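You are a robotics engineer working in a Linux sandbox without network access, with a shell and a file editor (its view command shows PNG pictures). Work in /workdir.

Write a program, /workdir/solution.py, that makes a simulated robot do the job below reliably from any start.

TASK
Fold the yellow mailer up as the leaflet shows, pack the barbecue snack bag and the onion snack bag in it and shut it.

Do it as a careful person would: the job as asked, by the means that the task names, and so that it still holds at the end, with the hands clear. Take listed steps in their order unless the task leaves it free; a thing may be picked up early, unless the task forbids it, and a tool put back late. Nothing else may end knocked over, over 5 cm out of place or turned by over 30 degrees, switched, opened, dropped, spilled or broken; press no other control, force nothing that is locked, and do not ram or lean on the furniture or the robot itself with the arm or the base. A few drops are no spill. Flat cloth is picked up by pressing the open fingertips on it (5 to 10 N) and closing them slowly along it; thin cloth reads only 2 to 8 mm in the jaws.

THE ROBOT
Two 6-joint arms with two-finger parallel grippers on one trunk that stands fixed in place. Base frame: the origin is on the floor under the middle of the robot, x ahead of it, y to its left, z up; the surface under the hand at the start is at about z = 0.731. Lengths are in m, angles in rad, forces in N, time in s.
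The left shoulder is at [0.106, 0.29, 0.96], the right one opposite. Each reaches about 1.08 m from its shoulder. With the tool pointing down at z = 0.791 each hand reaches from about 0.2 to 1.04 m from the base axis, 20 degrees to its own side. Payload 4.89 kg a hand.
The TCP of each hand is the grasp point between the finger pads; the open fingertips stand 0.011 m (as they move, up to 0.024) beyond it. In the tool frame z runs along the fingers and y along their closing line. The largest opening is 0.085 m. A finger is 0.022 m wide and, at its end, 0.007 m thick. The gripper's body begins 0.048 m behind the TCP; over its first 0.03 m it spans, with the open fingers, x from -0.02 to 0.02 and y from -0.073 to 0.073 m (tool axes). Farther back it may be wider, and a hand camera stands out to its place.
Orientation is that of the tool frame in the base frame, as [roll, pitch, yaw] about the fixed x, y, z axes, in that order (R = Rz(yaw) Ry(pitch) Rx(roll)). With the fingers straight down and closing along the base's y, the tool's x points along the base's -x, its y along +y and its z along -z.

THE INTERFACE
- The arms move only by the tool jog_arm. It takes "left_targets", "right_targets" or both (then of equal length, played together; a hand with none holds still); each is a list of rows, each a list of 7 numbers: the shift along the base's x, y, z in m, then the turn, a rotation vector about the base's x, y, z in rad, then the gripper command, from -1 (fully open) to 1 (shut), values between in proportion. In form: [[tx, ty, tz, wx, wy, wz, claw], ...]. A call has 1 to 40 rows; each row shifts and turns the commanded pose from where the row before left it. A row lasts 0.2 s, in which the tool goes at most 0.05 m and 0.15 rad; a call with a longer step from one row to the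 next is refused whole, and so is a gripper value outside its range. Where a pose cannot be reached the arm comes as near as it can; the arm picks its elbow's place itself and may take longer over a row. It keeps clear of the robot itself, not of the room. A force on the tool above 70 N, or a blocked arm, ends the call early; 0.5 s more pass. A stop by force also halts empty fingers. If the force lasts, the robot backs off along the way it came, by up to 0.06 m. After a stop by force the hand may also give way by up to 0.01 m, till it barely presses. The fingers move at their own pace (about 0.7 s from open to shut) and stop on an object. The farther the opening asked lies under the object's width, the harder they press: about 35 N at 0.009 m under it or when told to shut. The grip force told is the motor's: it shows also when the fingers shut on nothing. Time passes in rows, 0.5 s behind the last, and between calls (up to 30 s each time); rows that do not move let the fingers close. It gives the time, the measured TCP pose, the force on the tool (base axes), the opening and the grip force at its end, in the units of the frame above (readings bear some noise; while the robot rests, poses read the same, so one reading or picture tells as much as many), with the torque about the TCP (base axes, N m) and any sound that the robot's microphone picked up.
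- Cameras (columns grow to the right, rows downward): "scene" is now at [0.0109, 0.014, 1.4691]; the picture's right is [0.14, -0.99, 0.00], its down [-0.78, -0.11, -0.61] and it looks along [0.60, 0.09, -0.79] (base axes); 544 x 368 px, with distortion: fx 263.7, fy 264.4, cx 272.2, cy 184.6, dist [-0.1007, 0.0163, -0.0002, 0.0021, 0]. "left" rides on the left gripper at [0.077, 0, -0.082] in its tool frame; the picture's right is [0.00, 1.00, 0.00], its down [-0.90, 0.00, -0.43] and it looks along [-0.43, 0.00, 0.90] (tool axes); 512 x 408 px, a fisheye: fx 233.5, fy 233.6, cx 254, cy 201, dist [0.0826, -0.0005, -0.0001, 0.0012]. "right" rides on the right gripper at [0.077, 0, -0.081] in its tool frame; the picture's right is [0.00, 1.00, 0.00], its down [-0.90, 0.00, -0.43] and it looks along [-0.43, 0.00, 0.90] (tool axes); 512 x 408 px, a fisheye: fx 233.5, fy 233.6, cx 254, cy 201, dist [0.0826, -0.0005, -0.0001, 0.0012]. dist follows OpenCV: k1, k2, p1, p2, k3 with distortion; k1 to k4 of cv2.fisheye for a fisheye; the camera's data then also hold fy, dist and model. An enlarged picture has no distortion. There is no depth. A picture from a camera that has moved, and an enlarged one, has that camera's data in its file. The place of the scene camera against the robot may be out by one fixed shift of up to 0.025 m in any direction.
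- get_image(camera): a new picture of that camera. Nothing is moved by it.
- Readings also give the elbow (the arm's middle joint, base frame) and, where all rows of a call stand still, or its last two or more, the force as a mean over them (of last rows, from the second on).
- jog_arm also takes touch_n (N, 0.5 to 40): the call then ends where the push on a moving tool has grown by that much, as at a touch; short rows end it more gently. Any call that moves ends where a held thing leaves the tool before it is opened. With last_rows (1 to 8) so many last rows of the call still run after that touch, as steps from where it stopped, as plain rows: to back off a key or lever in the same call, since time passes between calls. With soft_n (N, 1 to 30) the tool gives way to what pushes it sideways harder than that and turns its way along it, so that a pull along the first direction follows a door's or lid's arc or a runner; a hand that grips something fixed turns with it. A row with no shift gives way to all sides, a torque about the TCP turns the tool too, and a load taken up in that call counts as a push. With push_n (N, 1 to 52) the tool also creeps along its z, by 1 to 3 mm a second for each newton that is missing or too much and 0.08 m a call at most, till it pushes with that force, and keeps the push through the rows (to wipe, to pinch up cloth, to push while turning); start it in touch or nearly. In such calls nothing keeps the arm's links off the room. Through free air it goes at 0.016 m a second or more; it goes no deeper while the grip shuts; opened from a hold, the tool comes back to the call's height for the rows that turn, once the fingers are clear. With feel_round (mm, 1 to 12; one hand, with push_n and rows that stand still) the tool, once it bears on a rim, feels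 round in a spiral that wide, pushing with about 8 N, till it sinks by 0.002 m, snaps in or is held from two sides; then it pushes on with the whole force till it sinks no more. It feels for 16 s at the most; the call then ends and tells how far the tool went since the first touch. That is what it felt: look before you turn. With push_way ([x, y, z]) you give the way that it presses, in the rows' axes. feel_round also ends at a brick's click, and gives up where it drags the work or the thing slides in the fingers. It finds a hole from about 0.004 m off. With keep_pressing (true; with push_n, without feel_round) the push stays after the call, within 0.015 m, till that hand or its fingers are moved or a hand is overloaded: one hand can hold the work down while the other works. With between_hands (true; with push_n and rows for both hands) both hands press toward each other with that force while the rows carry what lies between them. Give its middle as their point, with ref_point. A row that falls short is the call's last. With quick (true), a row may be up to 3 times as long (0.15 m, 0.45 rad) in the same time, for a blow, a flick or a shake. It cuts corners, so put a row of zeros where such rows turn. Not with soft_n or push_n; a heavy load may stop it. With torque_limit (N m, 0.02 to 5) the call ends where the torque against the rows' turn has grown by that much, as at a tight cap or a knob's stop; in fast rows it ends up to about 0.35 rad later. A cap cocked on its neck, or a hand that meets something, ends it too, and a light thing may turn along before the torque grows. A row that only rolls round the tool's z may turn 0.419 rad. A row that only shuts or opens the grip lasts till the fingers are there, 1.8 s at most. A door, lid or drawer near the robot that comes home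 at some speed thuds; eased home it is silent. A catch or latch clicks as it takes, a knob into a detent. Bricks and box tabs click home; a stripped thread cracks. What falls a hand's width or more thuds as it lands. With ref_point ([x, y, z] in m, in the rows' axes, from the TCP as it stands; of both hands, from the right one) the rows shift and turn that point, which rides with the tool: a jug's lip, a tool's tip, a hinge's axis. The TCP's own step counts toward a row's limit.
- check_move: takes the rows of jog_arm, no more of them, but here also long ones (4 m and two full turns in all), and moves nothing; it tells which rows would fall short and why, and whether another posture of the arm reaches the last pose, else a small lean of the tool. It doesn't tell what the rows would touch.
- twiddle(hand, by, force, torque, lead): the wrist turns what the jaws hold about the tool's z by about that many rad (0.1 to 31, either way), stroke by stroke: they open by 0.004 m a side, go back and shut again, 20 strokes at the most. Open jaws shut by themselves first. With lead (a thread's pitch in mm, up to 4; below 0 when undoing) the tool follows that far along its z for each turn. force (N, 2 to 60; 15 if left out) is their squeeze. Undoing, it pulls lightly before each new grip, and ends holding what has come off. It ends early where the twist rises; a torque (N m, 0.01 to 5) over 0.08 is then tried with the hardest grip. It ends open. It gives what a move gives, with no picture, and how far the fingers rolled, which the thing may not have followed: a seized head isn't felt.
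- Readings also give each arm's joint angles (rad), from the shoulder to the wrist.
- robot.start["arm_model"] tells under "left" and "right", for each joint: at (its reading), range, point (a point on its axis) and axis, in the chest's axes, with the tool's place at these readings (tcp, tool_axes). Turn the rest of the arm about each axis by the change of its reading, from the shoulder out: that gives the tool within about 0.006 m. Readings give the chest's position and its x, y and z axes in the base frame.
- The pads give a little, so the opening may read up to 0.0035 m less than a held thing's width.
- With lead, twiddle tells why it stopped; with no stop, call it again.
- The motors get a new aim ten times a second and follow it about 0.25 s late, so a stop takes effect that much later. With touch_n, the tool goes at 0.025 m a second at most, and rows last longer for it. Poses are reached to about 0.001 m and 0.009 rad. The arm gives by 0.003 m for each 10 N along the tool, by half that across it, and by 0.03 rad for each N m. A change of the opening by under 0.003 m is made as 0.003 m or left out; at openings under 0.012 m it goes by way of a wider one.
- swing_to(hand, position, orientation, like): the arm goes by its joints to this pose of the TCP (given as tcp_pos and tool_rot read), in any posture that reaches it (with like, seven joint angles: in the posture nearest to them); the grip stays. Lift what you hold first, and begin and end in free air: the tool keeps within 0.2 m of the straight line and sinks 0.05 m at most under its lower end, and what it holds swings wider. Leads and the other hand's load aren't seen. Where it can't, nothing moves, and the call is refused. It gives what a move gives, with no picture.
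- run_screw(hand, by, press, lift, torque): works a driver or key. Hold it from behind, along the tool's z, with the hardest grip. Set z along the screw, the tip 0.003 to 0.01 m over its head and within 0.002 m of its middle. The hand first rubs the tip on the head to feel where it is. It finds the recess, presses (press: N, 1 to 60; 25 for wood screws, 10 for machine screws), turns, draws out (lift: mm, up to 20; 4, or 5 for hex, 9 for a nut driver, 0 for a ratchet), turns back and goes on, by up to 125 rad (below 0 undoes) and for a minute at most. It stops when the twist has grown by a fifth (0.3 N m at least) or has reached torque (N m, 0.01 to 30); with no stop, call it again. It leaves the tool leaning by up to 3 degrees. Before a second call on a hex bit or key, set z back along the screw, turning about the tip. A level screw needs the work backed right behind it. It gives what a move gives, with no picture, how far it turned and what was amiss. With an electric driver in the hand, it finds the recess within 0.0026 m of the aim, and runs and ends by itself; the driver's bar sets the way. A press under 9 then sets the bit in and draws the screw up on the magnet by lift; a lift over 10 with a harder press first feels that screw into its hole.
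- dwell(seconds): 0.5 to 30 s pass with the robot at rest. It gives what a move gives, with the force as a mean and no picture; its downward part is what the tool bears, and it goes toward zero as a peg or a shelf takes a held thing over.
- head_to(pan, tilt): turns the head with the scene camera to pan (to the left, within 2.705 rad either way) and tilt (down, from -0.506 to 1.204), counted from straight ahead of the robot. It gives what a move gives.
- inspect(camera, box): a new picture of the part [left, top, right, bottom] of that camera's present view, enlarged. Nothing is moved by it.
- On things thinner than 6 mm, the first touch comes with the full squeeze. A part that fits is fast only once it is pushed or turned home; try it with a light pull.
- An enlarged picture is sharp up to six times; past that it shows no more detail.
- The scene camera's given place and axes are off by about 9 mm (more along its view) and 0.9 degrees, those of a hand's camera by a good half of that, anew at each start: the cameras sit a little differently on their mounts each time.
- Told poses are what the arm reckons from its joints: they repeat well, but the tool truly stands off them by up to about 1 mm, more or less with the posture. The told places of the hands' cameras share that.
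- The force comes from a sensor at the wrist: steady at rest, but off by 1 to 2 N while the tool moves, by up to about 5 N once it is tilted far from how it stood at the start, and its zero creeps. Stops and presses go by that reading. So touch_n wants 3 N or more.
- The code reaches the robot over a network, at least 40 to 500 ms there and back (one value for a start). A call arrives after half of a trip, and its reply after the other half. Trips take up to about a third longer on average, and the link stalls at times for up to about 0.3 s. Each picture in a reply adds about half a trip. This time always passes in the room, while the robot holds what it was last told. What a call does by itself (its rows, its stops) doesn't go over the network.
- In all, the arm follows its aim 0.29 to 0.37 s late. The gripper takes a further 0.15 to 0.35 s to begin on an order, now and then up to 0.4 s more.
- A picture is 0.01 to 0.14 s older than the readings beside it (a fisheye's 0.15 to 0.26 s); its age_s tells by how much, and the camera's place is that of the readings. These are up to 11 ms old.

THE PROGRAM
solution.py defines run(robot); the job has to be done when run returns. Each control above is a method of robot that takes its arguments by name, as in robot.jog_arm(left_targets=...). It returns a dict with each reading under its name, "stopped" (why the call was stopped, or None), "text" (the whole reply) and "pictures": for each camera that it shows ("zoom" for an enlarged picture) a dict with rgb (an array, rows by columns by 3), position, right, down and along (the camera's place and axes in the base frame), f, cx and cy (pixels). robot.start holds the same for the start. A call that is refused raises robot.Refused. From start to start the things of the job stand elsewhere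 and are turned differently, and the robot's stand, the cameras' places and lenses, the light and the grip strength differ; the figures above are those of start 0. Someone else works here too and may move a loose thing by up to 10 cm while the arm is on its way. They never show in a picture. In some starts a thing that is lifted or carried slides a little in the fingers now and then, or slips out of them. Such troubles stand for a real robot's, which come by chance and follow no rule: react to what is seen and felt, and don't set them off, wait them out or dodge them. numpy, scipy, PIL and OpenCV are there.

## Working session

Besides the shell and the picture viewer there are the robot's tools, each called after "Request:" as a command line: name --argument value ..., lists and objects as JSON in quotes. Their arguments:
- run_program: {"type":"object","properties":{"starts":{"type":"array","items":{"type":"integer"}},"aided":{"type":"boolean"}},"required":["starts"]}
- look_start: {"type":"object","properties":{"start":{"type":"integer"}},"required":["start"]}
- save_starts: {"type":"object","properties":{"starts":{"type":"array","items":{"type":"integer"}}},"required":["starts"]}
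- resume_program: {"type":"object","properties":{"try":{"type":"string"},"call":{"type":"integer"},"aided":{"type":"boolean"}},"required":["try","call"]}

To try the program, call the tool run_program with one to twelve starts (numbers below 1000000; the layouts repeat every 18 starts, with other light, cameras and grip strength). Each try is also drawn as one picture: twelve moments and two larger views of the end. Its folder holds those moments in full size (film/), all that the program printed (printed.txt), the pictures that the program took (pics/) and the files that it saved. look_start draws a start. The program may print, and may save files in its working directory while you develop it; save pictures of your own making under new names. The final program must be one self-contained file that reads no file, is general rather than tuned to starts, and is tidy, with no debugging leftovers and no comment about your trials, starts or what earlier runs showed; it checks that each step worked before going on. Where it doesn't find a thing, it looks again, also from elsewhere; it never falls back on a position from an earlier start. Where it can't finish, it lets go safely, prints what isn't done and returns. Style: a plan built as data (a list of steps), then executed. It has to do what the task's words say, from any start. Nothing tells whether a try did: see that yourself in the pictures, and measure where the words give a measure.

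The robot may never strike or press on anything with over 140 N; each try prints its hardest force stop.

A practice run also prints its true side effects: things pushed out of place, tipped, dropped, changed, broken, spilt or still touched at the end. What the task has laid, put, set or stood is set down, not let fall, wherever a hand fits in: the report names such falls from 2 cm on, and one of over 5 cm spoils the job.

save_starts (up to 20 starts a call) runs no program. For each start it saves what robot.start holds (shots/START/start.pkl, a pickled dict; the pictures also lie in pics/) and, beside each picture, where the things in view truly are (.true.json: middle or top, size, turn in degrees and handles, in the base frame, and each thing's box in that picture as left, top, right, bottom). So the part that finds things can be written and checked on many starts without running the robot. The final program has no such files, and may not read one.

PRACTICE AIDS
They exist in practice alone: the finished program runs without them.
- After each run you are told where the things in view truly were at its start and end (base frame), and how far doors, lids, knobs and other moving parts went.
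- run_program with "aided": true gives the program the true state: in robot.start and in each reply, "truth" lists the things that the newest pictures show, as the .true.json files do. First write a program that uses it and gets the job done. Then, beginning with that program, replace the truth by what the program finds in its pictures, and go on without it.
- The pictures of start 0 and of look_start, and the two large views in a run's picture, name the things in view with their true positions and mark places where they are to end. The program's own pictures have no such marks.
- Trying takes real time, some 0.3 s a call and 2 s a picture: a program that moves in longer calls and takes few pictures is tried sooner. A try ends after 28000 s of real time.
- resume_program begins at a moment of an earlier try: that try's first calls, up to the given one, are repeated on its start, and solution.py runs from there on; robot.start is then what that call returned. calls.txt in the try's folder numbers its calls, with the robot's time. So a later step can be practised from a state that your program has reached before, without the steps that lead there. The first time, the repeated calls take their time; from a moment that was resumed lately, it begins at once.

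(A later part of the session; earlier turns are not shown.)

```bash
cd /workdir && cat src/a_geometry.py src/b_vision.py
```

```text
"""Folds the yellow mailer, packs the two snack bags in it and shuts it.

Lengths are in metres and angles in degrees. The mailer's frame has its origin under the middle of its
bottom, x to its right and y toward its lid; the table's frame has x along its front edge and y inward.
"""
import re
from collections import namedtuple
from contextlib import suppress
from functools import lru_cache, partial
from itertools import chain, product
from operator import itemgetter

import cv2
import numpy as np
from scipy.spatial.transform import Rotation

HANDS = ('left', 'right')
SIDE = {-1: 'left', 1: 'right'}


class Trouble(Exception):
    """A step did not go as planned."""


# ---------------------------------------------------------------- geometry

def unit(v):
    v = np.asarray(v, float)
    return v / (np.linalg.norm(v, axis=-1, keepdims=True) + 1e-12)


def pose(p, R=np.eye(3)):
    T = np.eye(4)
    T[:3, :3], T[:3, 3] = R, p
    return T


def inverse(T):
    return pose(-T[:3, 3] @ T[:3, :3], T[:3, :3].T)


def put(T, points):
    return np.asarray(points, float) @ T[:3, :3].T + T[:3, 3]


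def turned(axis, angle):
    return cv2.Rodrigues(unit(axis) * np.radians(angle))[0]


def about(point, axis, angle):
    R = turned(axis, angle)
    return pose(point - R @ point, R)


def flat(x, y, yaw=0.0, z=0.0):
    return pose([x, y, z], turned([0, 0, 1], yaw))


def yaw_of(T):
    return np.degrees(np.arctan2(T[1, 0], T[0, 0]))


def difference(A, B):
    """The shift and the rotation vector that lead from pose A to pose B."""
    return B[:3, 3] - A[:3, 3], Rotation.from_matrix(B[:3, :3] @ A[:3, :3].T).as_rotvec()


def blend(A, B, part):
    shift, turn = difference(A, B)
    return pose(A[:3, 3] + shift * part, cv2.Rodrigues(turn * part)[0] @ A[:3, :3])


def between(keys, step):
    """Rows from key row to key row, their first column at most step apart."""
    rows = [np.array(keys[0], float)]
    for a, b in zip(keys, keys[1:]):
        rows += list(np.linspace(a, b, max(1, int(np.ceil(abs(b[0] - a[0]) / step))) + 1)[1:])
    return rows


def raised(T, height):
    return pose([0, 0, height]) @ T


def backed(T, way):
    return T @ pose([0, 0, -way])


# ---------------------------------------------------------------- the mailer

Panel = namedtuple('Panel', 'parent out crease outline')
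CARD = 0.002


def die_cut():
    """The blank's panels: what each hangs on, its way outward, its crease's place and its outline."""
    def panel(parent, out, crease, outline, sx=1, sy=1):
        return Panel(parent, np.array([*out, 0.0]), crease / 1000, np.array(outline) * [sx, sy] / 1000)

    def box(x0, x1, y0, y1):
        return [(x0, y0), (x1, y0), (x1, y1), (x0, y1)]

    def arc(x, y, radius, start, end):
        return [(x + radius * np.cos(a), y + radius * np.sin(a)) for a in np.radians(np.linspace(start, end, 5))]

    ear = [(83.4, 126), (110, 124), (134.5, 109.5), (134.5, 63), (130, 58), (83.4, 57.5)]
    wing = [(77.5, 129), (90, 131), (105, 139), (122, 153), (140, 175), (140, 210), (77.5, 231)]
    inner = [(162.6, -53.5), (232.5, -50.5), (232.5, 50.5), (162.6, 53.5)]
    flap = [(-73, 238), (73, 238)] + arc(53, 284, 20, 0, 90) + arc(-53, 284, 20, 90, 180)
    front = box(-83.4, 83.4, -56, -128)[:3] + arc(0, -128, 10, 0, 180) + [(-83.4, -128)]
    panels = {'bottom': panel(None, (0, 0), 0, box(-85.8, 85.8, -56, 56)),
              'front': panel('bottom', (0, -1), 56, front),
              'back': panel('bottom', (0, 1), 56, box(-83.4, 83.4, 56, 128)),
              'lid': panel('back', (0, 1), 128, box(-77.5, 77.5, 128, 238)),
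              'flap': panel('lid', (0, 1), 238, flap)}
    for s, side in SIDE.items():
        panels[side + ' front ear'] = panel('front', (s, 0), 83.4, ear, s, -1)
        panels[side + ' back ear'] = panel('back', (s, 0), 83.4, ear, s)
        panels[side + ' outer'] = panel('bottom', (s, 0), 85.8, box(85.8, 157.8, -56, 56), s)
        panels[side + ' top'] = panel(side + ' outer', (s, 0), 157.8, box(157.8, 162.6, -54, 54), s)
        panels[side + ' inner'] = panel(side + ' top', (s, 0), 162.6, inner, s)
        panels[side + ' wing'] = panel('lid', (s, 0), 77.5, wing, s)
    return panels


PANELS = die_cut()


def panel_pose(name, angles):
    """Where the flat panel goes in the mailer's frame at these crease angles."""
    panel = PANELS[name]
    if panel.parent is None:
        return np.eye(4)
    T = panel_pose(panel.parent, angles)
    if not angles.get(name):
        return T
    return T @ about(panel.out * panel.crease + [0, 0, CARD / 2], [panel.out[1], -panel.out[0], 0], angles[name])


def riders(name):
    """The panel and all that hang on it."""
    return [name] + [rider for other, panel in PANELS.items() if panel.parent == name for rider in riders(other)]


@lru_cache(None)
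def panel_rim(name):
    """Points all round the flat panel, and which of them lie on a cut edge."""
    outline = PANELS[name].outline
    rim = np.vstack([np.linspace(a, b, int(np.linalg.norm(b - a) / 0.004) + 1, endpoint=False)
                     for a, b in zip(outline, np.roll(outline, -1, 0))])
    creased = [abs(rim @ panel.out[:2] - panel.crease) < 0.004
               for other, panel in PANELS.items() if name in (other, panel.parent)]
    return np.c_[rim, np.full(len(rim), CARD / 2)], ~np.any(creased, 0)


def place_of(state):
    """A thing's pose. Its state is a dict: its shape, x, y, z, yaw and whatever else the shape takes."""
    return flat(state['x'], state['y'], state['yaw'], state['z'])


def mailer_shape(state):
    """A shape gives, for each flat part, its pose, its outline and its thickness."""
    M = place_of(state)
    return {name: (M @ panel_pose(name, state), panel.outline, CARD) for name, panel in PANELS.items()}


# ---------------------------------------------------------------- the bags and their holder

FLAVOURS = ('barbecue', 'onion')
BAG = (0.064, 0.026, 0.098)
PLATE = (0.09, 0.124, 0.018)
POCKET = (0.075, 0.037, 0.048)
POCKET_Y = 0.033
STANCES = ((0, 0), (90, 0), (0, 90), (45, 0), (-45, 0), (0, 45), (0, -45))
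UPRIGHT = pose([0, 0, 0], turned([1, 0, 0], 90))


def rectangle(width, height):
    return np.array([(-1, -1), (1, -1), (1, 1), (-1, 1)]) * [width / 2, height / 2]


def block(name, T, size):
    """The top and the sides of a block that stands at T."""
    faces = {name: (T @ pose([0, 0, size[2]]), rectangle(*size[:2]), 0)}
    for i in range(4):
        side = flat(0, 0, 90 * i) @ pose([0, size[1 - i % 2] / 2, size[2] / 2]) @ UPRIGHT
        faces[f'{name} {i}'] = (T @ side, rectangle(size[i % 2], size[2]), 0)
    return faces


def pillow(name, T):
    """Slices through a bag whose middle is at T and whose faces look along z."""
    outline = rectangle(BAG[0], BAG[2])
    return {f'{name} {level}': (T @ pose([0, 0, level * BAG[1] / 2]), outline * (1 - 0.55 * level ** 2), 0)
            for level in (-0.9, -0.6, -0.3, 0, 0.3, 0.6, 0.9)}


def pocket_pose(state, s):
    """The upright frame of the bag in pocket s, leaning as the bag does."""
    return place_of(state) @ flat(0, s * POCKET_Y) @ about([0, 0, 0.033], [1, 0, 0], state.get(('lean', s), 0))


def holder_shape(state):
    H = place_of(state)
    faces = block('plate', H, PLATE)
    for s in (-1, 1):
        faces.update(block(f'pocket {s}', H @ flat(0, s * POCKET_Y), POCKET))
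    for s in state['filled']:
        faces.update(pillow(f'bag {s}', pocket_pose(state, s) @ raised(UPRIGHT, PLATE[2] + BAG[2] / 2)))
    return faces


def loose_pose(state):
    """The middle of a bag on the table. It may be rolled up onto a long edge, or pitched up onto an end."""
    R = turned([0, 1, 0], state['roll']) @ turned([1, 0, 0], state['pitch'])
    return place_of(state) @ pose([0, 0, abs(R[2]) @ [BAG[0], BAG[2], BAG[1]] / 2], R)


def loose_bag_shape(state):
    return pillow('bag', loose_pose(state))


# ---------------------------------------------------------------- hands and arms

def axes(z, x):
    z = unit(z)
    x = unit(x - z * (z @ x))
    return np.column_stack([x, np.cross(z, x), z])


def tool(lean_x=0, lean_y=0, camera=-90):
    """Tool axes with the wrist leaning toward +x and +y, and the camera on the given bearing."""
    lean_x, lean_y, camera = np.radians([lean_x, lean_y, camera])
    return axes([-np.tan(lean_x), -np.tan(lean_y), -1], [np.cos(camera), np.sin(camera), 0])


def tip_length(width):
    """How far the fingertips stand beyond the TCP at this opening."""
    return np.sqrt(0.0575 ** 2 - (width / 2 - 0.0057) ** 2) - 0.0335


def finger(point, R, width=0.0, side=0):
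    """The TCP pose with one fingertip (side 0: the middle of both) at the point."""
    return pose(point - R @ [0, side * (width / 2 + 0.0037), tip_length(width)], R)


def half_finger(direction, R, side):
    return abs(direction @ R[:, 0]) * 0.011 + abs(direction @ R[:, 1]) * (0.0037 if side else 0.0075)


def against(P, u, v, R, width=0.0, side=0):
    """The TCP pose with the fingertip on the outer face of the panel placed at P."""
    normal = -P[:3, 2]
    return finger(put(P, [u, v, 0]) + normal * half_finger(normal, R, side), R, width, side)


def under(P, u, v, out, R, depth):
    """The TCP pose with the shut fingers depth beyond the edge point (u, v), under the panel placed at P."""
    normal, along = -P[:3, 2], R[:, 2]
    if along @ normal <= 0:
        return against(P, u - out[0] * depth, v - out[1] * depth, R)
    away = unit(np.cross(np.cross(P[:3, :2] @ out, normal), along))
    away *= np.sign(away @ normal)
    return finger(put(P, [u, v, 0]) + along * depth + away * half_finger(away, R, 0), R)


def handed(T, s):
    """A tool pose meant for the mailer's right side, for side s."""
    return T if s > 0 else np.diag([-1.0, 1, 1, 1]) @ T @ np.diag([1.0, -1, 1, 1])


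def arm_posture(hand, poses):
    """For each tool pose, the six joint angles and the arm's course from the shoulder to the gripper."""
    mirror = np.array([1, -1 if hand == 'left' else 1, 1])
    x, z, tcp = (poses[:, :3, i] * mirror for i in (0, 2, 3))
    base, up, upper, fore = np.array([0.06, -0.42, 0.96]), np.array([0, 0, 1.0]), 0.425, 0.392

    def dot(a, b):
        return (a * b).sum(-1, keepdims=True)

    wrist = tcp - 0.242 * z
    dx, dy = (wrist - base)[:, :1], (wrist - base)[:, 1:2]
    pan = np.arctan2(dy, dx) - np.arcsin(np.minimum(1, 0.134 / np.hypot(dx, dy)))
    ahead = np.hstack([np.cos(pan), np.sin(pan), 0 * pan])
    across = np.cross(up, ahead)
    pitch = np.arctan2(-dot(z, ahead), -dot(z, up))
    link = np.cos(pitch) * ahead - np.sin(pitch) * up
    knuckle = wrist - 0.1 * link
    far, high = dot(knuckle - base, ahead), dot(knuckle - base, up)
    bend = np.arccos(np.clip((far ** 2 + high ** 2 - upper ** 2 - fore ** 2) / (2 * upper * fore), -1, 1))
    lift = np.arctan2(far, high) - np.arctan2(fore * np.sin(bend), upper + fore * np.cos(bend))
    elbow = base + upper * (np.sin(lift) * ahead + np.cos(lift) * up)
    joints = [pan, lift, bend, lift + bend - pitch, np.arccos(np.clip(dot(z, across), -1, 1)),
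              np.arctan2(dot(np.cross(x, link), z), -dot(link, x))]
    course = [base + 0.138 * across, elbow + 0.138 * across, elbow + 0.007 * across,
              knuckle - 0.127 * across, knuckle, wrist, tcp - 0.1 * z]
    return np.hstack(joints), np.stack(course, 1) * mirror


def joint_room(hand, poses):
    """About how far each tool pose lies inside the arm's reach."""
    joints, course = arm_posture(hand, poses)
    low, high = np.array([-2.9, -1.6, -9, -1.1, 0.2, -3.0]), np.array([2.9, 1.9, 2.8, 4.7, 2.92, 3.0])
    stretch = np.linalg.norm(course[:, 4] - course[:, 0], axis=1)
    return np.minimum(0.2 * np.minimum(joints - low, high - joints).min(1), 0.812 - stretch)


def within_reach(hand, T):
    """The tool pose, drawn level toward the middle of the arm's range as far as need be."""
    for _ in range(40):
        if joint_room(hand, T[None])[0] < 0.012:
            T = pose(0.01 * unit([0.5, 0.3 if hand == 'left' else -0.3, T[2, 3]] - T[:3, 3])) @ T
    return T


def detour(hand, A, B):
    """The full turn, if any, that takes the wrist round the other way from A to B, to keep it off its stop."""
    rolls = arm_posture(hand, np.array([blend(A, B, part) for part in np.linspace(0, 1, 7)]))[0][:, 5]
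    return np.round(np.diff(rolls) / (2 * np.pi)).sum() * (360 if hand == 'right' else -360)


def hand_balls(poses, width):
    """For each tool pose, balls (x, y, z, radius) that cover the gripper."""
    tip = tip_length(width)
    balls = [(0, 0, -0.085, 0.047), (0.055, 0, -0.095, 0.025), (0.083, 0, -0.094, 0.027), (-0.045, 0, -0.098, 0.028)]
    for s in (-1, 1):
        balls += [(0, s * (width / 2 + out), tip - back, radius) for out, back, radius in
                  ((0.004, 0.012, 0.012), (0.004, 0.027, 0.013), (0.015, 0.046, 0.022))]
        balls.append((0, s * (0.034 + width / 5), -0.055, 0.024))
    balls = np.array(balls)
    placed = np.c_[balls[:, :3], np.ones(len(balls))] @ poses.transpose(0, 2, 1)
    placed[..., 3] = balls[:, 3]
    return placed


def arm_balls(hand, poses):
    """For each tool pose, balls that cover the arm up to its gripper."""
    radii, counts = (0.075, 0.075, 0.068, 0.055, 0.058, 0.058, 0.045), (8, 2, 8, 3, 2, 4)
    course = np.dstack([arm_posture(hand, poses)[1], np.tile(radii, (len(poses), 1))])
    return np.hstack([np.linspace(course[:, i], course[:, i + 1], n, endpoint=False, axis=1)
                      for i, n in enumerate(counts)])


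def body_balls(hand, poses, width=0.04):
    return np.hstack([arm_balls(hand, poses), hand_balls(poses, width)])


def gaps(these, those):
    """For each pose, the least gap between two sets of balls."""
    apart = np.linalg.norm(these[:, :, None, :3] - those[:, None, :, :3], axis=-1)
    return (apart - these[:, :, None, 3] - those[:, None, :, 3]).min((1, 2))


def trunk_room(balls):
    """How far an arm keeps from the robot's crossbeam, its camera mast and its own shoulder."""
    x, y, z, radius = np.moveaxis(balls[:, 8:], -1, 0)
    beam, mast = np.hypot(np.maximum(x - 0.173, 0), np.maximum(z - 0.806, 0)), np.hypot(x + 0.09, y) - 0.033
    return min((np.minimum(beam, mast) - radius).min(), gaps(balls[:, :7], balls[:, 18:]).min() - 0.012)


# ---------------------------------------------------------------- pictures

def mount_keys(camera):
    return [(camera, i) for i in range(6)]


def sample(image, pixels):
    """The image's values at these pixels."""
    at = pixels.reshape(-1, 2).astype(np.float32)
    padded = np.resize(at, (-(-len(at) // 1024), 1024, 2))
    values = cv2.remap(image, padded, None, cv2.INTER_LINEAR, borderMode=cv2.BORDER_REPLICATE)
    return values.reshape(-1, *image.shape[2:])[:len(at)].reshape(pixels.shape[:-1] + image.shape[2:])


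def plane_grid(T, x0, x1, y0, y1, step):
    """Points of the plane z = 0 of the frame T: x along the columns, y along the rows."""
    x, y = np.meshgrid(np.arange(x0, x1, step), np.arange(y0, y1, step))
    return put(T, np.stack([x, y, 0 * x], -1))


def warmth(rgb):
    """Orange over blue: low on the grey table, in light or shade, and high on card, wood and snacks."""
    return np.log((np.minimum(rgb[..., 0], 1.5 * rgb[..., 1]) + 6) / (rgb[..., 2] + 6))


class View:
    """A picture, its camera, the parts of the robot that may hide things in it, and the table's frame."""

    def __init__(self, camera, picture, balls, table=None):
        self.camera, self.data, self.balls, self.table = camera, picture, balls, table
        self.rgb = np.asarray(picture['rgb'], np.float32)
        self.told = pose(picture['position'], np.column_stack([picture[k] for k in ('right', 'down', 'along')]))
        self.grey = np.median(warmth(self.rgb))

    def place(self, state):
        """The camera's pose, put right by what is known of its mount."""
        error = np.array([state.get(key, 0.0) for key in mount_keys(self.camera)])
        return self.told @ pose(error[:3], cv2.Rodrigues(np.radians(error[3:]))[0])

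    def pixels(self, points, state):
        x, y, z = np.moveaxis(put(inverse(self.place(state)), points), -1, 0)
        data, k = self.data, self.data.get('dist')
        if data.get('model') == 'fisheye':
            r = np.hypot(x, y) + 1e-12
            a = np.arctan2(r, z)
            scale = a * np.polyval([*k[3::-1], 1], a * a) / r
            x, y = x * scale, y * scale
        else:
            x, y = x / np.maximum(z, 0.01), y / np.maximum(z, 0.01)
            if k is not None:
                r2 = x * x + y * y
                scale = np.polyval([k[4], k[1], k[0], 1], np.minimum(r2, 2.5))
                x, y = (x * scale + 2 * k[2] * x * y + k[3] * (r2 + 2 * x * x),
                        y * scale + k[2] * (r2 + 2 * y * y) + 2 * k[3] * x * y)
        return np.stack([data['cx'] + data['f'] * x - 0.5, data['cy'] + data.get('fy', data['f']) * y - 0.5], -1)

    def shows(self, points, state):
        """Which of the points lie in the picture, with no part of the robot before them."""
        eye = self.place(state)
        rays = points - eye[:3, 3]
        far, rays = np.linalg.norm(rays, axis=-1), unit(rays)
        at = self.pixels(points, state)
        shown = (at > 3).all(-1) & (at < np.array(self.rgb.shape[1::-1]) - 4).all(-1) & (rays @ eye[:3, 2] > 0.55)
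        for ball in self.balls:
            middle = ball[:3] - eye[:3, 3]
            if np.linalg.norm(middle) > ball[3] + 0.02:
                along = np.clip(rays @ middle, 0, far)
                shown &= middle @ middle - 2 * along * (rays @ middle) + along ** 2 > ball[3] ** 2
        return shown

    def colours(self, points, state):
        return sample(self.rgb, self.pixels(points, state))

    def table_warmth(self, state):
        """The warmth of the bits of table that the picture shows beside the thing."""
        grid = plane_grid(self.table, -0.4, 0.5, 0.04, 0.42, 0.01)
        return warmth(self.colours(grid, state))[self.shows(grid, state) & ~self.covers(grid, state)]

    def overhangs(self, points, state):
        """Which of the points are seen against the floor before the table."""
        if self.table is None:
            return np.zeros(len(points), bool)
        eye, points = (put(inverse(self.table), p) for p in (self.place(state)[:3, 3], points))
        return (points[:, 2] < eye[2]) & (points[:, 1] * eye[2] < eye[1] * points[:, 2])

    def warm(self, rgb, state):
        """From 0 for the table's colour to 1 for the thing's."""
        return np.clip((warmth(rgb) - self.grey) / state['contrast'] * 2 - 0.5, 0, 1)

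    def covers(self, points, state):
        """Which of the points have the thing in their line of sight."""
        faces = [self.pixels(put(T, outline), state) for _, T, outline in shown_faces(state, self.place(state)[:3, 3])]
        mask = cv2.dilate(filled(self.rgb.shape[:2], faces), np.ones((5, 5)))
        return sample(mask, self.pixels(points, state)) > 0

    def scale(self, point, state):
        """Pixels to the metre at that point."""
        return self.data['f'] / np.linalg.norm(point - self.place(state)[:3, 3], axis=-1)


# ---------------------------------------------------------------- finding things

def shown_faces(state, eye):
    """For each part of a thing: its name, its pose and the outline of its face toward the eye."""
    for name, (T, outline, thickness) in state['shape'](state).items():
        face = thickness if (eye - T[:3, 3]) @ T[:3, 2] > 0 else 0.0
        yield name, T, np.c_[outline, np.full(len(outline), face)]


def filled(shape, polygons):
    mask = np.zeros(shape, np.uint8)
    for polygon in polygons:
        cv2.fillPoly(mask, [np.round(np.clip(polygon, -9999, 9999) * 16).astype(np.int32)], 1, shift=4)
    return mask


def search(view, state, span, yaws, others=(), allowed=None):
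    """The place within span at which the thing's shape best covers warm colour, and how well it does."""
    step = 0.004
    eye, middle = view.place(state)[:3, 3], place_of(state)[:3, 3]
    shadows = {}
    for yaw in yaws:
        corners = [put(T, outline) - eye for _, T, outline in shown_faces({**state, 'yaw': yaw}, eye)]
        shadows[yaw] = [(eye + rays * (middle[2] - eye[2]) / rays[:, 2:] - middle)[:, :2] / step for rays in corners]
    half, span = min(150, 8 + int(max(abs(np.vstack(s)).max() for s in shadows.values()))), int(span / step)
    grid = plane_grid(pose(middle), *np.array([-span - half, span + half + 0.5] * 2) * step, step)
    shown = view.shows(grid, state)
    for other in others:
        shown &= ~view.covers(grid, other)
    warm = ((2 * view.warm(view.colours(grid, state), state) - 1) * shown).astype(np.float32)
    places = grid[half:-half, half:-half]
    mask = None if allowed is None else allowed(places).astype(np.uint8)
    found = []
    for yaw in yaws:
        shape = filled((2 * half + 1,) * 2, [shadow + half for shadow in shadows[yaw]])
        pattern = (2.0 * shape - cv2.dilate(shape, np.ones((11, 11)))).astype(np.float32)
        _, score, _, at = cv2.minMaxLoc(cv2.matchTemplate(warm, pattern, cv2.TM_CCORR), mask)
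        found.append((score / abs(pattern).sum(), yaw, *places[at[::-1]][:2]))
    score, yaw, x, y = max(found)
    return {**state, 'x': x, 'y': y, 'yaw': yaw}, score


def outline_marks(view, state):
    """Points on a thing's silhouette: their parts, their places on these, their pixels and normals."""
    names, spots, points, ahead, polygons = [], [], [], [], []
    for name, T, outline in shown_faces(state, view.place(state)[:3, 3]):
        ring = []
        for a, b in zip(outline, np.roll(outline, -1, 0)):
            n = int(np.linalg.norm(b - a) / 0.005) + 1
            along = a + (b - a) * (np.arange(n)[:, None] + 0.5) / n
            ring += [a, *along]
            names += [name] * n
            spots.append(along)
            points.append(put(T, along))
            ahead.append(put(T, along + unit(b - a) * 0.001))
        polygons.append(view.pixels(put(T, ring), state))
    spots, points, ahead = np.vstack(spots), np.vstack(points), np.vstack(ahead)
    at = view.pixels(points, state)
    normals = unit((view.pixels(ahead, state) - at)[:, ::-1] * [1, -1])
    mask = filled(view.rgb.shape[:2], polygons).astype(np.float32)
    aside = normals[:, None] * np.array([2, 3.5, 5])[:, None]
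    plus, minus = (sample(mask, at[:, None] + s * aside).mean(1) for s in (1, -1))
    keep = (abs(plus - minus) > 0.9) & view.shows(points, state) & ~view.overhangs(points, state)
    normals *= np.sign(minus - plus)[:, None]
    return np.array(names)[keep], spots[keep], at[keep], normals[keep], view.scale(points[keep], state)


def warm_edges(view, at, normals, reach, state):
    """How many pixels out from each mark the warm colour ends (nan where it does not)."""
    steps = np.arange(-np.ceil(reach.max()) - 4, np.ceil(reach.max()) + 4.1, 0.5)
    lines = at[:, None] + steps[:, None] * normals[:, None]
    beside = (normals[:, ::-1] * [1, -1])[:, None]
    rgb = np.mean([sample(view.rgb, lines + k * beside) for k in (-1, 0, 1)], 0)
    drop = cv2.filter2D(view.warm(rgb, state), -1, np.array([[1.0] * 6 + [0] * 3 + [-1.0] * 6]) / 6)
    best = np.argmax(drop * (1 - 0.4 * (steps / reach[:, None]) ** 2) * (abs(steps) <= reach[:, None]), 1)
    rows = np.arange(len(at))
    excess = rgb[..., 0] - np.exp(view.grey) * rgb[..., 2]
    slope = np.maximum(-np.gradient(excess, axis=1), 0) ** 2 * (abs(steps - steps[best][:, None]) <= 2.5)
    return np.where(drop[rows, best] > 0.4, slope @ steps / (slope.sum(1) + 1e-9), np.nan)


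def solve(misses, state, start, spreads):
    """One robust Gauss-Newton step on the keys of spreads, which hold them near their values in start."""
    keys, spread = list(spreads), np.array(list(spreads.values()), float)
    miss = misses(state)
    nudged = [{**state, k: state.get(k, 0.0) + 1e-3 * spreads[k]} for k in keys]
    slopes = np.column_stack([(misses(trial) - miss) / 1e-3 for trial in nudged])
    drift = np.array([state.get(k, 0.0) - start.get(k, 0.0) for k in keys]) / spread
    step = np.zeros(len(keys))
    for _ in range(4):
        weighted = slopes.T / (1 + (miss + slopes @ step) ** 2)
        step = -np.linalg.solve(weighted @ slopes + np.eye(len(keys)), weighted @ miss + drift)
    return {**state, **{k: state.get(k, 0.0) + d for k, d in zip(keys, step * spread)}}


def fit(views, state, spreads, reaches=(0.02, 0.014, 0.009, 0.006, 0.004, 0.003)):
    """Fits the keys of spreads to the thing's edges; also tells, mark by mark, whether they fit."""
    start = state
    for reach in reaches:
        seen, fits = [], []
        for view in views:
            parts, spots, at, normals, scale = outline_marks(view, state)
            if len(at):
                offsets = warm_edges(view, at, normals, np.maximum(reach * scale, 2.5), state)
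                ok = np.isfinite(offsets)
                seen.append((view, parts[ok], spots[ok], (at + offsets[:, None] * normals)[ok],
                             (normals / np.maximum(0.2 * reach * scale, 0.5)[:, None])[ok]))
                fits += list(abs(np.nan_to_num(offsets, nan=99)) < np.maximum(0.0025 * scale, 1.2))

        def misses(trial):
            shape = trial['shape'](trial)
            out = [np.zeros(0)]
            for view, parts, spots, edges, normals in seen:
                points = np.zeros_like(spots)
                for name in set(parts):
                    points[parts == name] = put(shape[name][0], spots[parts == name])
                out.append(((view.pixels(points, trial) - edges) * normals).sum(1))
            return np.concatenate(out)

        state = solve(misses, state, start, spreads)
    return state, np.array(fits, bool)


def hidden(points, eye, shape):
    """Which of the points lie behind a part of the shape."""
    behind = np.zeros(len(points), bool)
    for T, outline, _ in shape.values():
        start, ends = put(inverse(T), eye), put(inverse(T), points)
        crossings = (start + (ends - start) * start[2] / (start[2] - ends[:, 2:] + 1e-12))[:, :2]
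        inside = ((crossings > outline.min(0)) & (crossings < outline.max(0))).all(1)
        behind |= inside & (ends[:, 2] * np.sign(start[2]) < -0.004)
    return behind


def edge_strength(view, state, shape, name):
    """For the points in sight on a panel's cut edges: from 0 on plain colour to 1 on a sharp line."""
    rim, cut = panel_rim(name)
    points = put(shape[name][0], rim)
    at = view.pixels(points, state)
    along = unit(np.roll(at, -1, 0) - np.roll(at, 1, 0))
    lines = at[:, None] + np.arange(-2, 2.1)[:, None] * (along[:, ::-1] * [1, -1])[:, None]
    light = np.log(np.array([sample(view.rgb, lines + k * along[:, None]) for k in (-2, 0, 2)]) + 20)
    sharp = np.ptp(light.mean(0), axis=1).max(1) - np.ptp(light.mean(2), axis=0).max(1)
    in_sight = view.shows(points, state) & ~hidden(points, view.place(state)[:3, 3], shape)
    return np.clip(sharp / 0.15, 0, 1)[cut & in_sight]


def misfits(view, state):
    """How many marks on a thing's silhouette have no edge near them."""
    _, _, at, normals, scale = outline_marks(view, state)
    return np.isnan(warm_edges(view, at, normals, np.maximum(0.004 * scale, 2.5), state)).sum() if len(at) else 0


def crease_angle(views, state, name):
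    """The angle at which the silhouette, and the cut edges of a panel and its riders, best match the pictures."""
    # The lid stops at the rim, and there it hides all its cut edges.
    angles, edged = (np.arange(-24, 91, 3), []) if name == 'lid' else (np.arange(-24, 121, 3), riders(name))

    def match(trial):
        shape = mailer_shape(trial)
        return sum(sum((edge_strength(view, state, shape, panel) - 0.5).sum() for panel in edged)
                   - 0.6 * misfits(view, trial) for view in views)

    matches = np.array([match({**state, name: angle}) for angle in angles])
    weights = np.exp((matches - matches.max()) / 6) * (abs(angles - angles[matches.argmax()]) < 10)
    return fit(views, {**state, name: np.average(angles, weights=weights)}, {name: 2}, (0.012, 0.006, 0.003))[0][name]


def find_table(view, state, near=None):
    """The table's frame, from the step in brightness at its front edge."""
    def steps(frame, y0, y1, pitch):
        ys, xs = np.arange(y0, y1, pitch), np.arange(-0.42, 0.42, 0.01)
        grid = put(frame, np.stack(np.meshgrid(xs, ys, 0), -1)[:, :, 0])
        shown = view.shows(grid, state) & ~view.covers(grid, state)
        light, paired = np.log(view.colours(grid, state)[..., 2] + 30), shown[2:] & shown[:-2]
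        rise = np.clip(light[2:] - light[:-2], -0.3, 0.3) * paired
        return ys[1:-1], rise.sum(1) / np.maximum(paired.sum(1), 25)

    if near is None:
        frames, band = [place_of({**state, 'yaw': yaw}) for yaw in np.arange(-130, -50, 0.5)], (-0.4, 0, 0.004)
    else:
        frames, band = [near @ flat(0, 0, turn) for turn in np.arange(-3, 3, 0.1)], (-0.07, 0.07, 0.002)
    frame = max(frames, key=lambda frame: (np.maximum(steps(frame, *band)[1], 0) ** 3).sum())
    ys, rise = steps(frame, *band)
    # The top's front face gives two steps; the edge is the inner one.
    peaks = (rise > 0.3 * rise.max()) & (rise >= np.roll(rise, 1)) & (abs(ys - ys[rise.argmax()]) < 0.025)
    if rise.max() < 0.08:
        raise Trouble("the table's edge is not to be seen")
    return frame @ flat(0, ys[peaks].max())
```

```bash
cd /workdir && cat src/c_motions.py src/d_arms.py src/f_plan.py
```

```text
# ---------------------------------------------------------------- motions, in the mailer's frame
# Each function takes the crease angles and gives a list of moves, the first of them through free air.
# Card springs back, so a panel is folded well past its goal and kept there for some seconds.

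Move = namedtuple('Move', 'paths widths speed wait press holds', defaults=[{}, 0.2, 0, 0, False])


def move(hand, path=(), width=None, **how):
    """A move of one hand. At its end it may wait, press down with a force, or have to hold something."""
    widths = {} if width is None else {hand: np.atleast_1d(width)}
    return Move({hand: np.reshape(path, (-1, 4, 4))}, widths, **how)


def together(first, second):
    return first._replace(paths={**first.paths, **second.paths}, widths={**first.widths, **second.widths})


def on_side(s, *motions):
    """Motions written for work on the right side, for side s."""
    other = dict(zip(HANDS, HANDS[::s]))

    def mirrored(motion, angles):
        angles = {re.sub('left|right', lambda side: other[side[0]], name): angles[name]
                  for name in PANELS if name in angles}
        return [m._replace(paths={other[hand]: handed(path, s) for hand, path in m.paths.items()},
                           widths={other[hand]: widths for hand, widths in m.widths.items()}) for m in motion(angles)]

    return [partial(mirrored, motion) for motion in motions]


def pin(hand, T, width, force, via):
    return [move(hand, [*via, backed(raised(T, 0.008), 0.035)], width), move(hand, raised(T, 0.008), speed=0.08),
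            move(hand, raised(T, -0.004), speed=0.03, press=force)]


def grasp(hand, T, width, way, via=()):
    return [move(hand, [*via, backed(T, way)], width), move(hand, T, speed=0.12),
            move(hand, width=0, wait=0.4, holds=True)]


def release(hand, T, way):
    return [move(hand, width=0.036, wait=0.4), move(hand, backed(T, way))]


def overfold(hand, place, keys, back_to, way, via=()):
    """Pushes a small panel through the key rows (its angle first), and lets it spring back."""
    rows = between(keys, 12)
    path = [place(*row) for row in rows]
    home = [T for T, row in zip(path, rows) if row[0] > back_to][::-1]
    return [move(hand, [*via, backed(path[0], way)], 0), move(hand, path[0], speed=0.15),
            move(hand, path, speed=0.1, wait=5), move(hand, [*home, backed(home[-1], way)])]


FRONT_PIN = finger([-0.04, 0.068, 0.005], tool(-30, 0, 180), 0.05)
BACK_PIN = finger([-0.146, -0.015, 0.007], tool(-36, 0, 180), 0.05)
RIM_PIN = finger([0.0903, -0.012, 0.0714], tool(35, 0, 0), 0.04)


def pin_for_front(angles):
    return pin('left', FRONT_PIN, 0.05, 18, [raised(FRONT_PIN, 0.12)])


def raise_front(angles):
    """Lifts the front wall where it overhangs the table."""
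    R = tool(20, -28, 0)
    lifting = [under(panel_pose('front', {'front': a}), 0.055, -0.128, (0, -1), R, 0.02) for a in range(0, 61, 6)]
    pushing = [against(panel_pose('front', {'front': a}), 0.05, -0.108, R) for a in np.linspace(66, 156, 12)]
    outside = pose([0, -0.022, 0]) @ lifting[0]
    return [move('right', [raised(outside, 0.14), raised(outside, 0.06)], 0), move('right', outside, speed=0.07),
            move('right', lifting, speed=0.08), move('right', pushing, speed=0.1, wait=6),
            move('right', [*pushing[:0:-1], backed(pushing[1], 0.1)]), move('left', backed(FRONT_PIN, 0.16))]


def pin_for_back(angles):
    return pin('right', BACK_PIN, 0.05, 18, [raised(BACK_PIN, 0.12)])


def raise_back(angles):
    """Lifts the tuck flap where it overhangs the table, and works down the lid to the back wall."""
    def lifting(a, depth):
        return under(panel_pose('back', {'back': a}), -0.04, 0.304, (0, 1), tool(20, 30 + a * 24 / 35, 75), depth)

    def pushing(a, u, v, *lean):
        return against(panel_pose('back', {'back': a}), u, v, tool(*lean))

    keys = [(40, -0.04, 0.271, 20, 54, 75), (50, -0.035, 0.251, 18, 54, 76), (65, -0.03, 0.206, 15, 52, 78),
            (80, -0.03, 0.156, 12, 50, 80), (92, -0.03, 0.114, 10, 45, 82), (150, -0.03, 0.11, 5, 25, 86)]
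    home = [pushing(*row) for row in between([keys[-1], (74, -0.03, 0.112, 10, 48, 82)], 8)]
    above, below = (pose([0, 0.011, -0.004]) @ lifting(0, depth) for depth in (-0.02, 0.026))
    return [move('left', [raised(above, 0.14), raised(above, 0.05)], 0), move('left', [above, below], speed=0.07),
            move('left', [lifting(a, 0.026 + a * 0.0001) for a in range(0, 36, 5)], speed=0.1),
            move('left', [pushing(*row) for row in between(keys, 4)], speed=0.1, wait=6),
            move('left', [*home, backed(home[-1], 0.1), finger([0, 0.25, 0.25], tool(0, 30, 100))]),
            move('right', raised(BACK_PIN, 0.13))]


def front_grip(angle, x, lean, camera):
    return panel_pose('front', {'front': angle - 90}) @ finger([x, -0.056, 0.036], tool(lean, 0, camera))


FRONT_HOLD = front_grip(87, -0.035, -25, 180)


def hold_front(angles):
    T = front_grip(angles['front'], -0.035, -25, 180)
    return grasp('left', T, 0.045, 0.07, [backed(T, 0.15)]) + [move('left', FRONT_HOLD, speed=0.05)]


def fold_front_ear(angles):
    def place(a, u, *lean):
        return against(panel_pose('right front ear', {'front': 86, 'right front ear': a}), u, -0.098, tool(*lean))

    keys = [(-30, 0.1214, 20, -20, 0), (0, 0.1214, 20, -20, 0), (90, 0.1214, 25, 0, -10), (148, 0.1194, 25, 12, -20)]
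    return overfold('right', place, keys, 65, 0.12) + release('left', FRONT_HOLD, 0.13)


def lid_grip(angle, height):
    return panel_pose('back', {'back': angle - 90}) @ finger([-0.058, 0.056, height], tool(-50, 0, 180))


def hold_lid(angles, height=0.15):
    """Takes the lid by its left wing and sets it upright."""
    upright = [lid_grip(a, height) for a in np.linspace(angles['back'], 90, 4)]
    return grasp('left', upright[0], 0.06, 0.09, [backed(upright[0], 0.12)]) + [move('left', upright, speed=0.08)]


def fold_back_ear(angles):
    def place(a, u, v, *lean):
        return against(panel_pose('right back ear', {'back': 89, 'right back ear': a}), u, v, tool(*lean))

    keys = [(-25, 0.1224, 0.096, 45, 10, 0), (0, 0.1224, 0.096, 45, 6, 0), (45, 0.1224, 0.098, 44, -12, -5),
            (90, 0.1214, 0.101, 35, -19, -25), (125, 0.1204, 0.102, 26, -20, -45), (153, 0.1184, 0.102, 18, -24, -60)]
    return overfold('right', place, keys, 65, 0.1) + release('left', lid_grip(90, 0.15), 0.12)


def roll_side(angles):
    """Tips the mailer to get under its side panel, rolls that over the ears and presses its tabs home."""
    def panel(a, rolled=0):
        return panel_pose('right inner', {'right outer': a, 'right top': rolled / 2, 'right inner': rolled / 2})

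    def lifting(a):
        return under(panel(a), 0.2325, 0, (1, 0), tool(33), 0.022)

    def pushing(a, rolled, u, lean):
        return against(panel(a, rolled), u, -0.008, tool(lean), 0.055, 1)

    def astride(width, z):
        return finger([0.0875 - width / 2, -0.004, z], tool(), width)

    heel = -0.0858 if angles.get('left outer', 0) > 45 else -0.2325
    level = lid_grip(90, 0.15)
    tipped = about([heel, 0, 0], [0, -1, 0], np.degrees(0.045 / (0.2325 - heel))) @ level
    outside, aside = pose([0.035, 0, 0]) @ lifting(12), finger([0.17, -0.03, 0.17], tool(15))
    widths = np.linspace(0.051, 0.007, 12)
    rolling = [move('right', raised(outside, 0.12), 0), move('left', tipped, speed=0.06, holds=True),
               move('right', outside, speed=0.08), move('right', lifting(12), speed=0.07),
               together(move('right', lifting(20), speed=0.07), move('left', level)),
               move('right', [lifting(a) for a in range(25, 51, 5)], speed=0.1),
               move('right', pushing(64, 0, 0.205, 33), 0.055, speed=0.03),
               move('right', [pushing(*row) for row in between([(64, 0, 0.205, 33), (90, 0, 0.2, 28)], 5)], speed=0.1),
               move('right', [pushing(90, *row) for row in between([(0, 0.2, 28), (90, 0.205, 0)], 8)], speed=0.08)]
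    if angles.get('right outer', 0) > 70 and angles['right top'] + angles['right inner'] > 140:
        rolling = [move('right', [aside, astride(0.055, 0.12)], 0.055)]
    return [*rolling, move('right', [astride(0.055, 0.066), astride(0.055, 0.025)], speed=0.06),
            move('right', [astride(width, 0.025) for width in widths], widths),
            move('right', width=0.02), move('right', width=0, wait=2), move('right', width=0.025),
            move('right', astride(0.008, 0.085)), move('right', width=0),
            move('right', astride(0.008, 0.07), speed=0.025, wait=0.4, press=13),
            move('right', [astride(0.008, 0.11), aside]), *release('left', level, 0.12)]


def wing_place(a, u, v, *lean):
    return against(panel_pose('right wing', {'back': 90, 'right wing': a}), u, v, tool(*lean))


def hold_lid_low(angles):
    return hold_lid(angles, 0.135)


def fold_first_wing(angles):
    keys = [(-25, 0.1235, 0.19, 20, 5), (0, 0.1235, 0.19, 20, 3),
            (90, 0.1235, 0.19, 20, -12), (156, 0.1215, 0.19, 15, -24)]
    return overfold('right', wing_place, keys, 65, 0.1) + release('left', lid_grip(90, 0.135), 0.12)


def fold_flap(angles):
    def place(a):
        return against(panel_pose('flap', {'back': 90, 'flap': a}), 0.025, 0.284, tool(22))

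    via = [finger([0.1, 0.02, 0.29], tool(22))]
    return overfold('right', place, [(-20,), (118,)], 50, 0.055, via) + release('left', lid_grip(90, 0.135), 0.12)


def flap_grip(angle):
    R = axes([-0.64, -0.77, 0], [0.77, -0.64, 0])
    return panel_pose('flap', {'back': 90, 'flap': angle}) @ finger([0.03, 0.272, 0.001], R)


def hold_flap(angles):
    via = [finger([0.12, -0.04, 0.27], tool(40, -30, -45))]
    return grasp('right', flap_grip(angles['flap']), 0.035, 0.08, via)


def fold_second_wing(angles):
    keys = [(-25, 0.1235, 0.184, 30, 5, -90), (0, 0.1235, 0.184, 30, 0, -90), (45, 0.1235, 0.184, 38, -15, -75),
            (90, 0.1235, 0.184, 42, -32, -60), (125, 0.1225, 0.184, 42, -45, -55), (157, 0.1215, 0.184, 36, -52, -60)]
    return (overfold('left', lambda *row: handed(wing_place(*row), -1), keys, 65, 0.1)
            + release('right', flap_grip(angles['flap']), 0.1))


def pin_rim(angles):
    return pin('right', RIM_PIN, 0.04, 11, [finger([0.18, -0.07, 0.2], tool(35, -10, 0)), backed(RIM_PIN, 0.08)])


def shut_lid(angles):
    """One finger leads the lid down while the other keeps the flap bent, till that is behind the front wall."""
    def on_lid(a, v, lean, width):
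        R = tool(0, -lean, 180)
        point = put(panel_pose('lid', {'back': 90, 'lid': a}), [-0.015, v, 0])
        return finger(point - R[:, 1] * width / 2, R, width)

    def astride(a, width=0.046, flap=116):
        short = width * np.cos(np.radians(180 - flap - 0.73 * a)) / np.sin(np.radians(flap))
        return a, 0.2395 - short, 0.27 * a, width

    leading = [on_lid(*astride(a)) for a in np.linspace(0, 63, 16)]
    opening = np.linspace(astride(63), (67, 0.191, 14, 0.075), 7)
    pressing = [on_lid(*row) for row in between([opening[-1], (91, 0.196, 0, 0.075)], 6)]
    watching = finger([0.12, -0.012, 0.19], tool(15, 0, 0))
    return [move('left', [finger([-0.17, 0, 0.29], tool(-10, 0, -150)), raised(leading[0], 0.09)], 0.046),
            move('left', leading, speed=0.05),
            move('left', [on_lid(*row) for row in opening], opening[:, 3], speed=0.05),
            move('left', pressing, speed=0.025, press=5), move('left', wait=4),
            move('left', [raised(pressing[-1], 0.08), handed(watching, -1)], speed=0.08),
            move('right', [backed(RIM_PIN, 0.06), watching])]


# ---------------------------------------------------------------- the robot

class Arms:
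    """Turns moves into rows, and keeps the readings."""

    def __init__(self, robot):
        self.robot, self.reading = robot, robot.start
        self.aim = {hand: self.measured(hand) for hand in HANDS}
        self.width = {hand: self.reading[hand + '_width'] for hand in HANDS}
        self.clicks = 0

    def measured(self, hand):
        R = Rotation.from_euler('xyz', self.reading[hand + '_tool_rot']).as_matrix()
        return pose(self.reading[hand + '_tcp_pos'], R)

    def miss(self, hand):
        return np.linalg.norm(difference(self.aim[hand], self.measured(hand))[0])

    def force(self, hand):
        return np.array(self.reading[hand + '_force'])

    def holds(self, hand):
        return self.reading[hand + '_gripper_force'] > 2.5 and self.reading[hand + '_width'] > 0.0008

    def eased(self, hand):
        """Whether a stop has taken the push off a hand that held the work down."""
        return self.miss(hand) > 0.002 and np.linalg.norm(self.force(hand)) < 5

    def call(self, control, **arguments):
        try:
            reply = getattr(self.robot, control)(**arguments)
        except self.robot.Refused as refusal:
            raise Trouble(f'{control} was refused: {refusal}')
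        if 'left_tcp_pos' in reply:
            self.reading = reply
        self.clicks += sum(line.count('click') for line in reply['text'].split('\n') if 'heard' in line)
        return reply

    def view(self, camera, box, table):
        if box is None:
            picture = self.call('get_image', camera=camera)['pictures'][camera]
        else:
            picture = self.call('inspect', camera=camera, box=[int(b) for b in box])['pictures']['zoom']
        balls = [body_balls(hand, self.measured(hand)[None], self.reading[hand + '_width'])[0] for hand in HANDS]
        return View(camera, picture, np.vstack(balls), table)

    def track(self, motion, frame):
        """The pose and the opening of each moving hand, row by row."""
        track = {hand: [] for hand in motion.paths}
        now = dict(self.aim)
        for i in range(max(1, *map(len, motion.paths.values()))):
            goal = {hand: frame @ path[min(i, len(path) - 1)] if len(path) else now[hand]
                    for hand, path in motion.paths.items()}
            extra = {hand: detour(hand, now[hand], goal[hand]) for hand in goal}
            ways = [np.linalg.norm(difference(now[hand], goal[hand]), axis=1) + [0, np.radians(abs(extra[hand]))]
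                    for hand in goal]
            count = max(1, int(np.ceil(np.max(np.divide(ways, [motion.speed, 0.7])) / 0.2)))
            for hand in goal:
                width = motion.widths.get(hand, [self.width[hand]])[:i + 1][-1]
                track[hand] += [(blend(now[hand], goal[hand], part) @ flat(0, 0, extra[hand] * part), width)
                                for part in np.arange(1, count + 1) / count]
            now.update(goal)
        return {hand: rows + rows[-1:] * round(motion.wait / 0.2) for hand, rows in track.items()}

    def follow(self, track, laden=False, **options):
        """Runs a track. Tells whether a touch, or the loss of a load, ended it."""
        while any(track.values()):
            targets = {}
            for hand, rows in track.items():
                targets[hand + '_targets'] = []
                for T, self.width[hand] in rows[:40]:
                    claw = np.clip(1 - self.width[hand] / 0.0425, -1, 1)
                    targets[hand + '_targets'].append([float(v) for v in np.r_[(*difference(self.aim[hand], T), claw)]])
                    self.aim[hand] = T
            reply = self.call('jog_arm', **targets, **options)
            astray = max(map(self.miss, track)) > 0.012
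            done, parted = 40, reply['stopped'] and 'held thing' in reply['text']
            if parted:
                length = max(map(len, track.values()))
                pinning = {hand: [(self.aim[hand], self.width[hand])] * length for hand in HANDS if self.eased(hand)}
                track = {**pinning, **track}
            if reply['stopped'] or astray:
                self.settle(track)
            if parted and (self.holds('right') or not laden):
                # Springy card that leaves a finger ends a call, too; what a hand really holds is checked elsewhere.
                row = re.search(r'in row (\d+)', reply['text'])
                done = max(1, int(row.group(1)) - 1) if row else 1
                track = {hand: rows[:done] + self.way_back(hand, rows[done:] or rows[-1:])
                         for hand, rows in track.items()}
            elif parted or reply['stopped'] and 'touch_n' in options:
                return True
            elif reply['stopped'] or astray:
                raise Trouble(f"an arm fell short of its way ({reply['stopped'] or 'out of reach'})")
            track = {hand: rows[done:] for hand, rows in track.items()}
        return False

    def settle(self, hands):
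        """Takes the measured poses as the aims, as the robot does after a stop."""
        self.aim.update({hand: self.measured(hand) for hand in hands})

    def press(self, hand, force):
        """Sinks or lifts the hand by millimetres till it bears down with that force."""
        for _ in range(4):
            missing = force - self.force(hand)[2]
            if abs(missing) < 2.5:
                return
            sunk = raised(self.aim[hand], -min(missing / 2800, 0.0025))
            self.follow(self.track(move(hand, sunk, wait=0.4), np.eye(4)))
        if abs(force - self.force(hand)[2]) > 6:
            raise Trouble('the fingers find nothing to press on')

    def way_back(self, hand, rows):
        """Rows from where a stop left the hand onto the rest of its track."""
        return [(blend(self.aim[hand], rows[0][0], part), rows[0][1]) for part in (0.25, 0.5, 0.75)] + rows


# ---------------------------------------------------------------- the plan

# Where a step can be done: the least gap to the holder, the yaws, and for a yaw the distances from the table's edge.
Site = namedtuple('Site', 'gap yaws depths')
FRONT_OVERHANGS = Site(0.32, [0], lambda yaw: [0.095])
FLAP_OVERHANGS = Site(0.41, [-124, -131, -138, -145], lambda yaw: [-0.042 - put(flat(0, 0, yaw), [0.04, 0.304, 0])[1]])
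ON_TABLE = Site(0.27, range(-40, 25, 8), lambda yaw: [0.09, 0.13, 0.17])
WELL_INSIDE = Site(0.27, range(-32, 25, 8), lambda yaw: np.linspace(max(0.09, 0.07 - 0.003 * yaw), 0.17, 3))

# A step brings the mailer to a place of its site with room for its motions and the further ones, and does its work.
# The goal of a fold gives the range in which each of its creases has to come to rest.
Step = namedtuple('Step', 'name work site motions goal further', defaults=[None, (), None, ()])
SQUARE, STRAIGHT = (78, 102), (-40, 16)


def fold(job, step):
    for motion in step.motions:
        job.act(motion)
    if not job.measure(step.goal):
        raise Trouble('the card has not come to its angle')


def fold_and_lock(job, step):
    for motion in step.motions:
        job.act(motion)
    if job.arms.clicks < 2:
        raise Trouble('the tabs did not click home')
    job.look(HANDS, [dict.fromkeys(step.goal, 89.5)])


def ear_step(s, wall, *motions, further=()):
    ear = f'{SIDE[s]} {wall} ear'
    return Step(f'fold the {ear} in', fold, ON_TABLE, on_side(s, *motions), {ear: SQUARE}, on_side(s, *further))


def side_step(s):
    goal = {f'{SIDE[s]} {panel}': (70, 110) for panel in ('outer', 'top', 'inner')}
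    name = f'roll the {SIDE[s]} side wall in and lock it'
    return Step(name, fold_and_lock, ON_TABLE, on_side(s, hold_lid, roll_side), goal)


CLOSING = [hold_lid_low, fold_first_wing, fold_flap, hold_flap, fold_second_wing, pin_rim, shut_lid]

PLAN = [
    Step('find the mailer and the bags', survey),
    Step('raise the front wall', fold, FRONT_OVERHANGS, [pin_for_front, raise_front],
         {'front': SQUARE, 'left front ear': STRAIGHT, 'right front ear': STRAIGHT}),
    Step('raise the back wall', fold, FLAP_OVERHANGS, on_side(-1, pin_for_back, raise_back), {'back': (78, 94)}),
    ear_step(-1, 'front', hold_front, fold_front_ear, further=[hold_lid, fold_back_ear]),
    ear_step(-1, 'back', hold_lid, fold_back_ear),
    ear_step(1, 'front', hold_front, fold_front_ear, further=[hold_lid, fold_back_ear, hold_lid, roll_side]),
    ear_step(1, 'back', hold_lid, fold_back_ear),
    side_step(1),
    side_step(-1),
    Step('pack the barbecue snack bag', pack, WELL_INSIDE, [packing_reach], 'barbecue', CLOSING),
    Step('pack the onion snack bag', pack, WELL_INSIDE, [packing_reach], 'onion'),
    Step('fold the right wing in', fold, WELL_INSIDE, [hold_lid_low, fold_first_wing], {'right wing': SQUARE}),
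    Step('fold the tuck flap over', fold, WELL_INSIDE, [hold_lid_low, fold_flap], {'flap': (55, 80)}),
    Step('fold the left wing in', fold, WELL_INSIDE, [hold_flap, fold_second_wing], {'left wing': SQUARE}),
    Step('shut the lid', fold, WELL_INSIDE, [pin_rim, shut_lid], {'lid': (80, 97), 'flap': (78, 125)}),
]


def perform(job, step):
    if step.site:
        bring(job, step.site, [*step.motions, *step.further])
    step.work(job, step)
    with suppress(Trouble):
        job.park()


def attempt(job, step, tries=6):
    """Tells whether the step got done; after each trouble the hands let go and the mailer is looked at anew."""
    job.arms.clicks = 0
    for tried in range(tries):
        try:
            if tried and isinstance(step.goal, dict):
                job.measure(step.goal)
            perform(job, step)
            return True
        except Trouble as trouble:
            print(f'{step.name}: {trouble}')
            with suppress(Trouble):
                job.let_go()
    return False


def run(robot):
    job = Job(robot)
    for i, step in enumerate(PLAN):
        if not attempt(job, step):
            if job.put_down:
                with suppress(Trouble):
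                    put_aside(job)
            print('Not done: ' + '; '.join(left.name for left in PLAN[i:]))
            return
    print('The mailer is folded up, packed and shut.')
```

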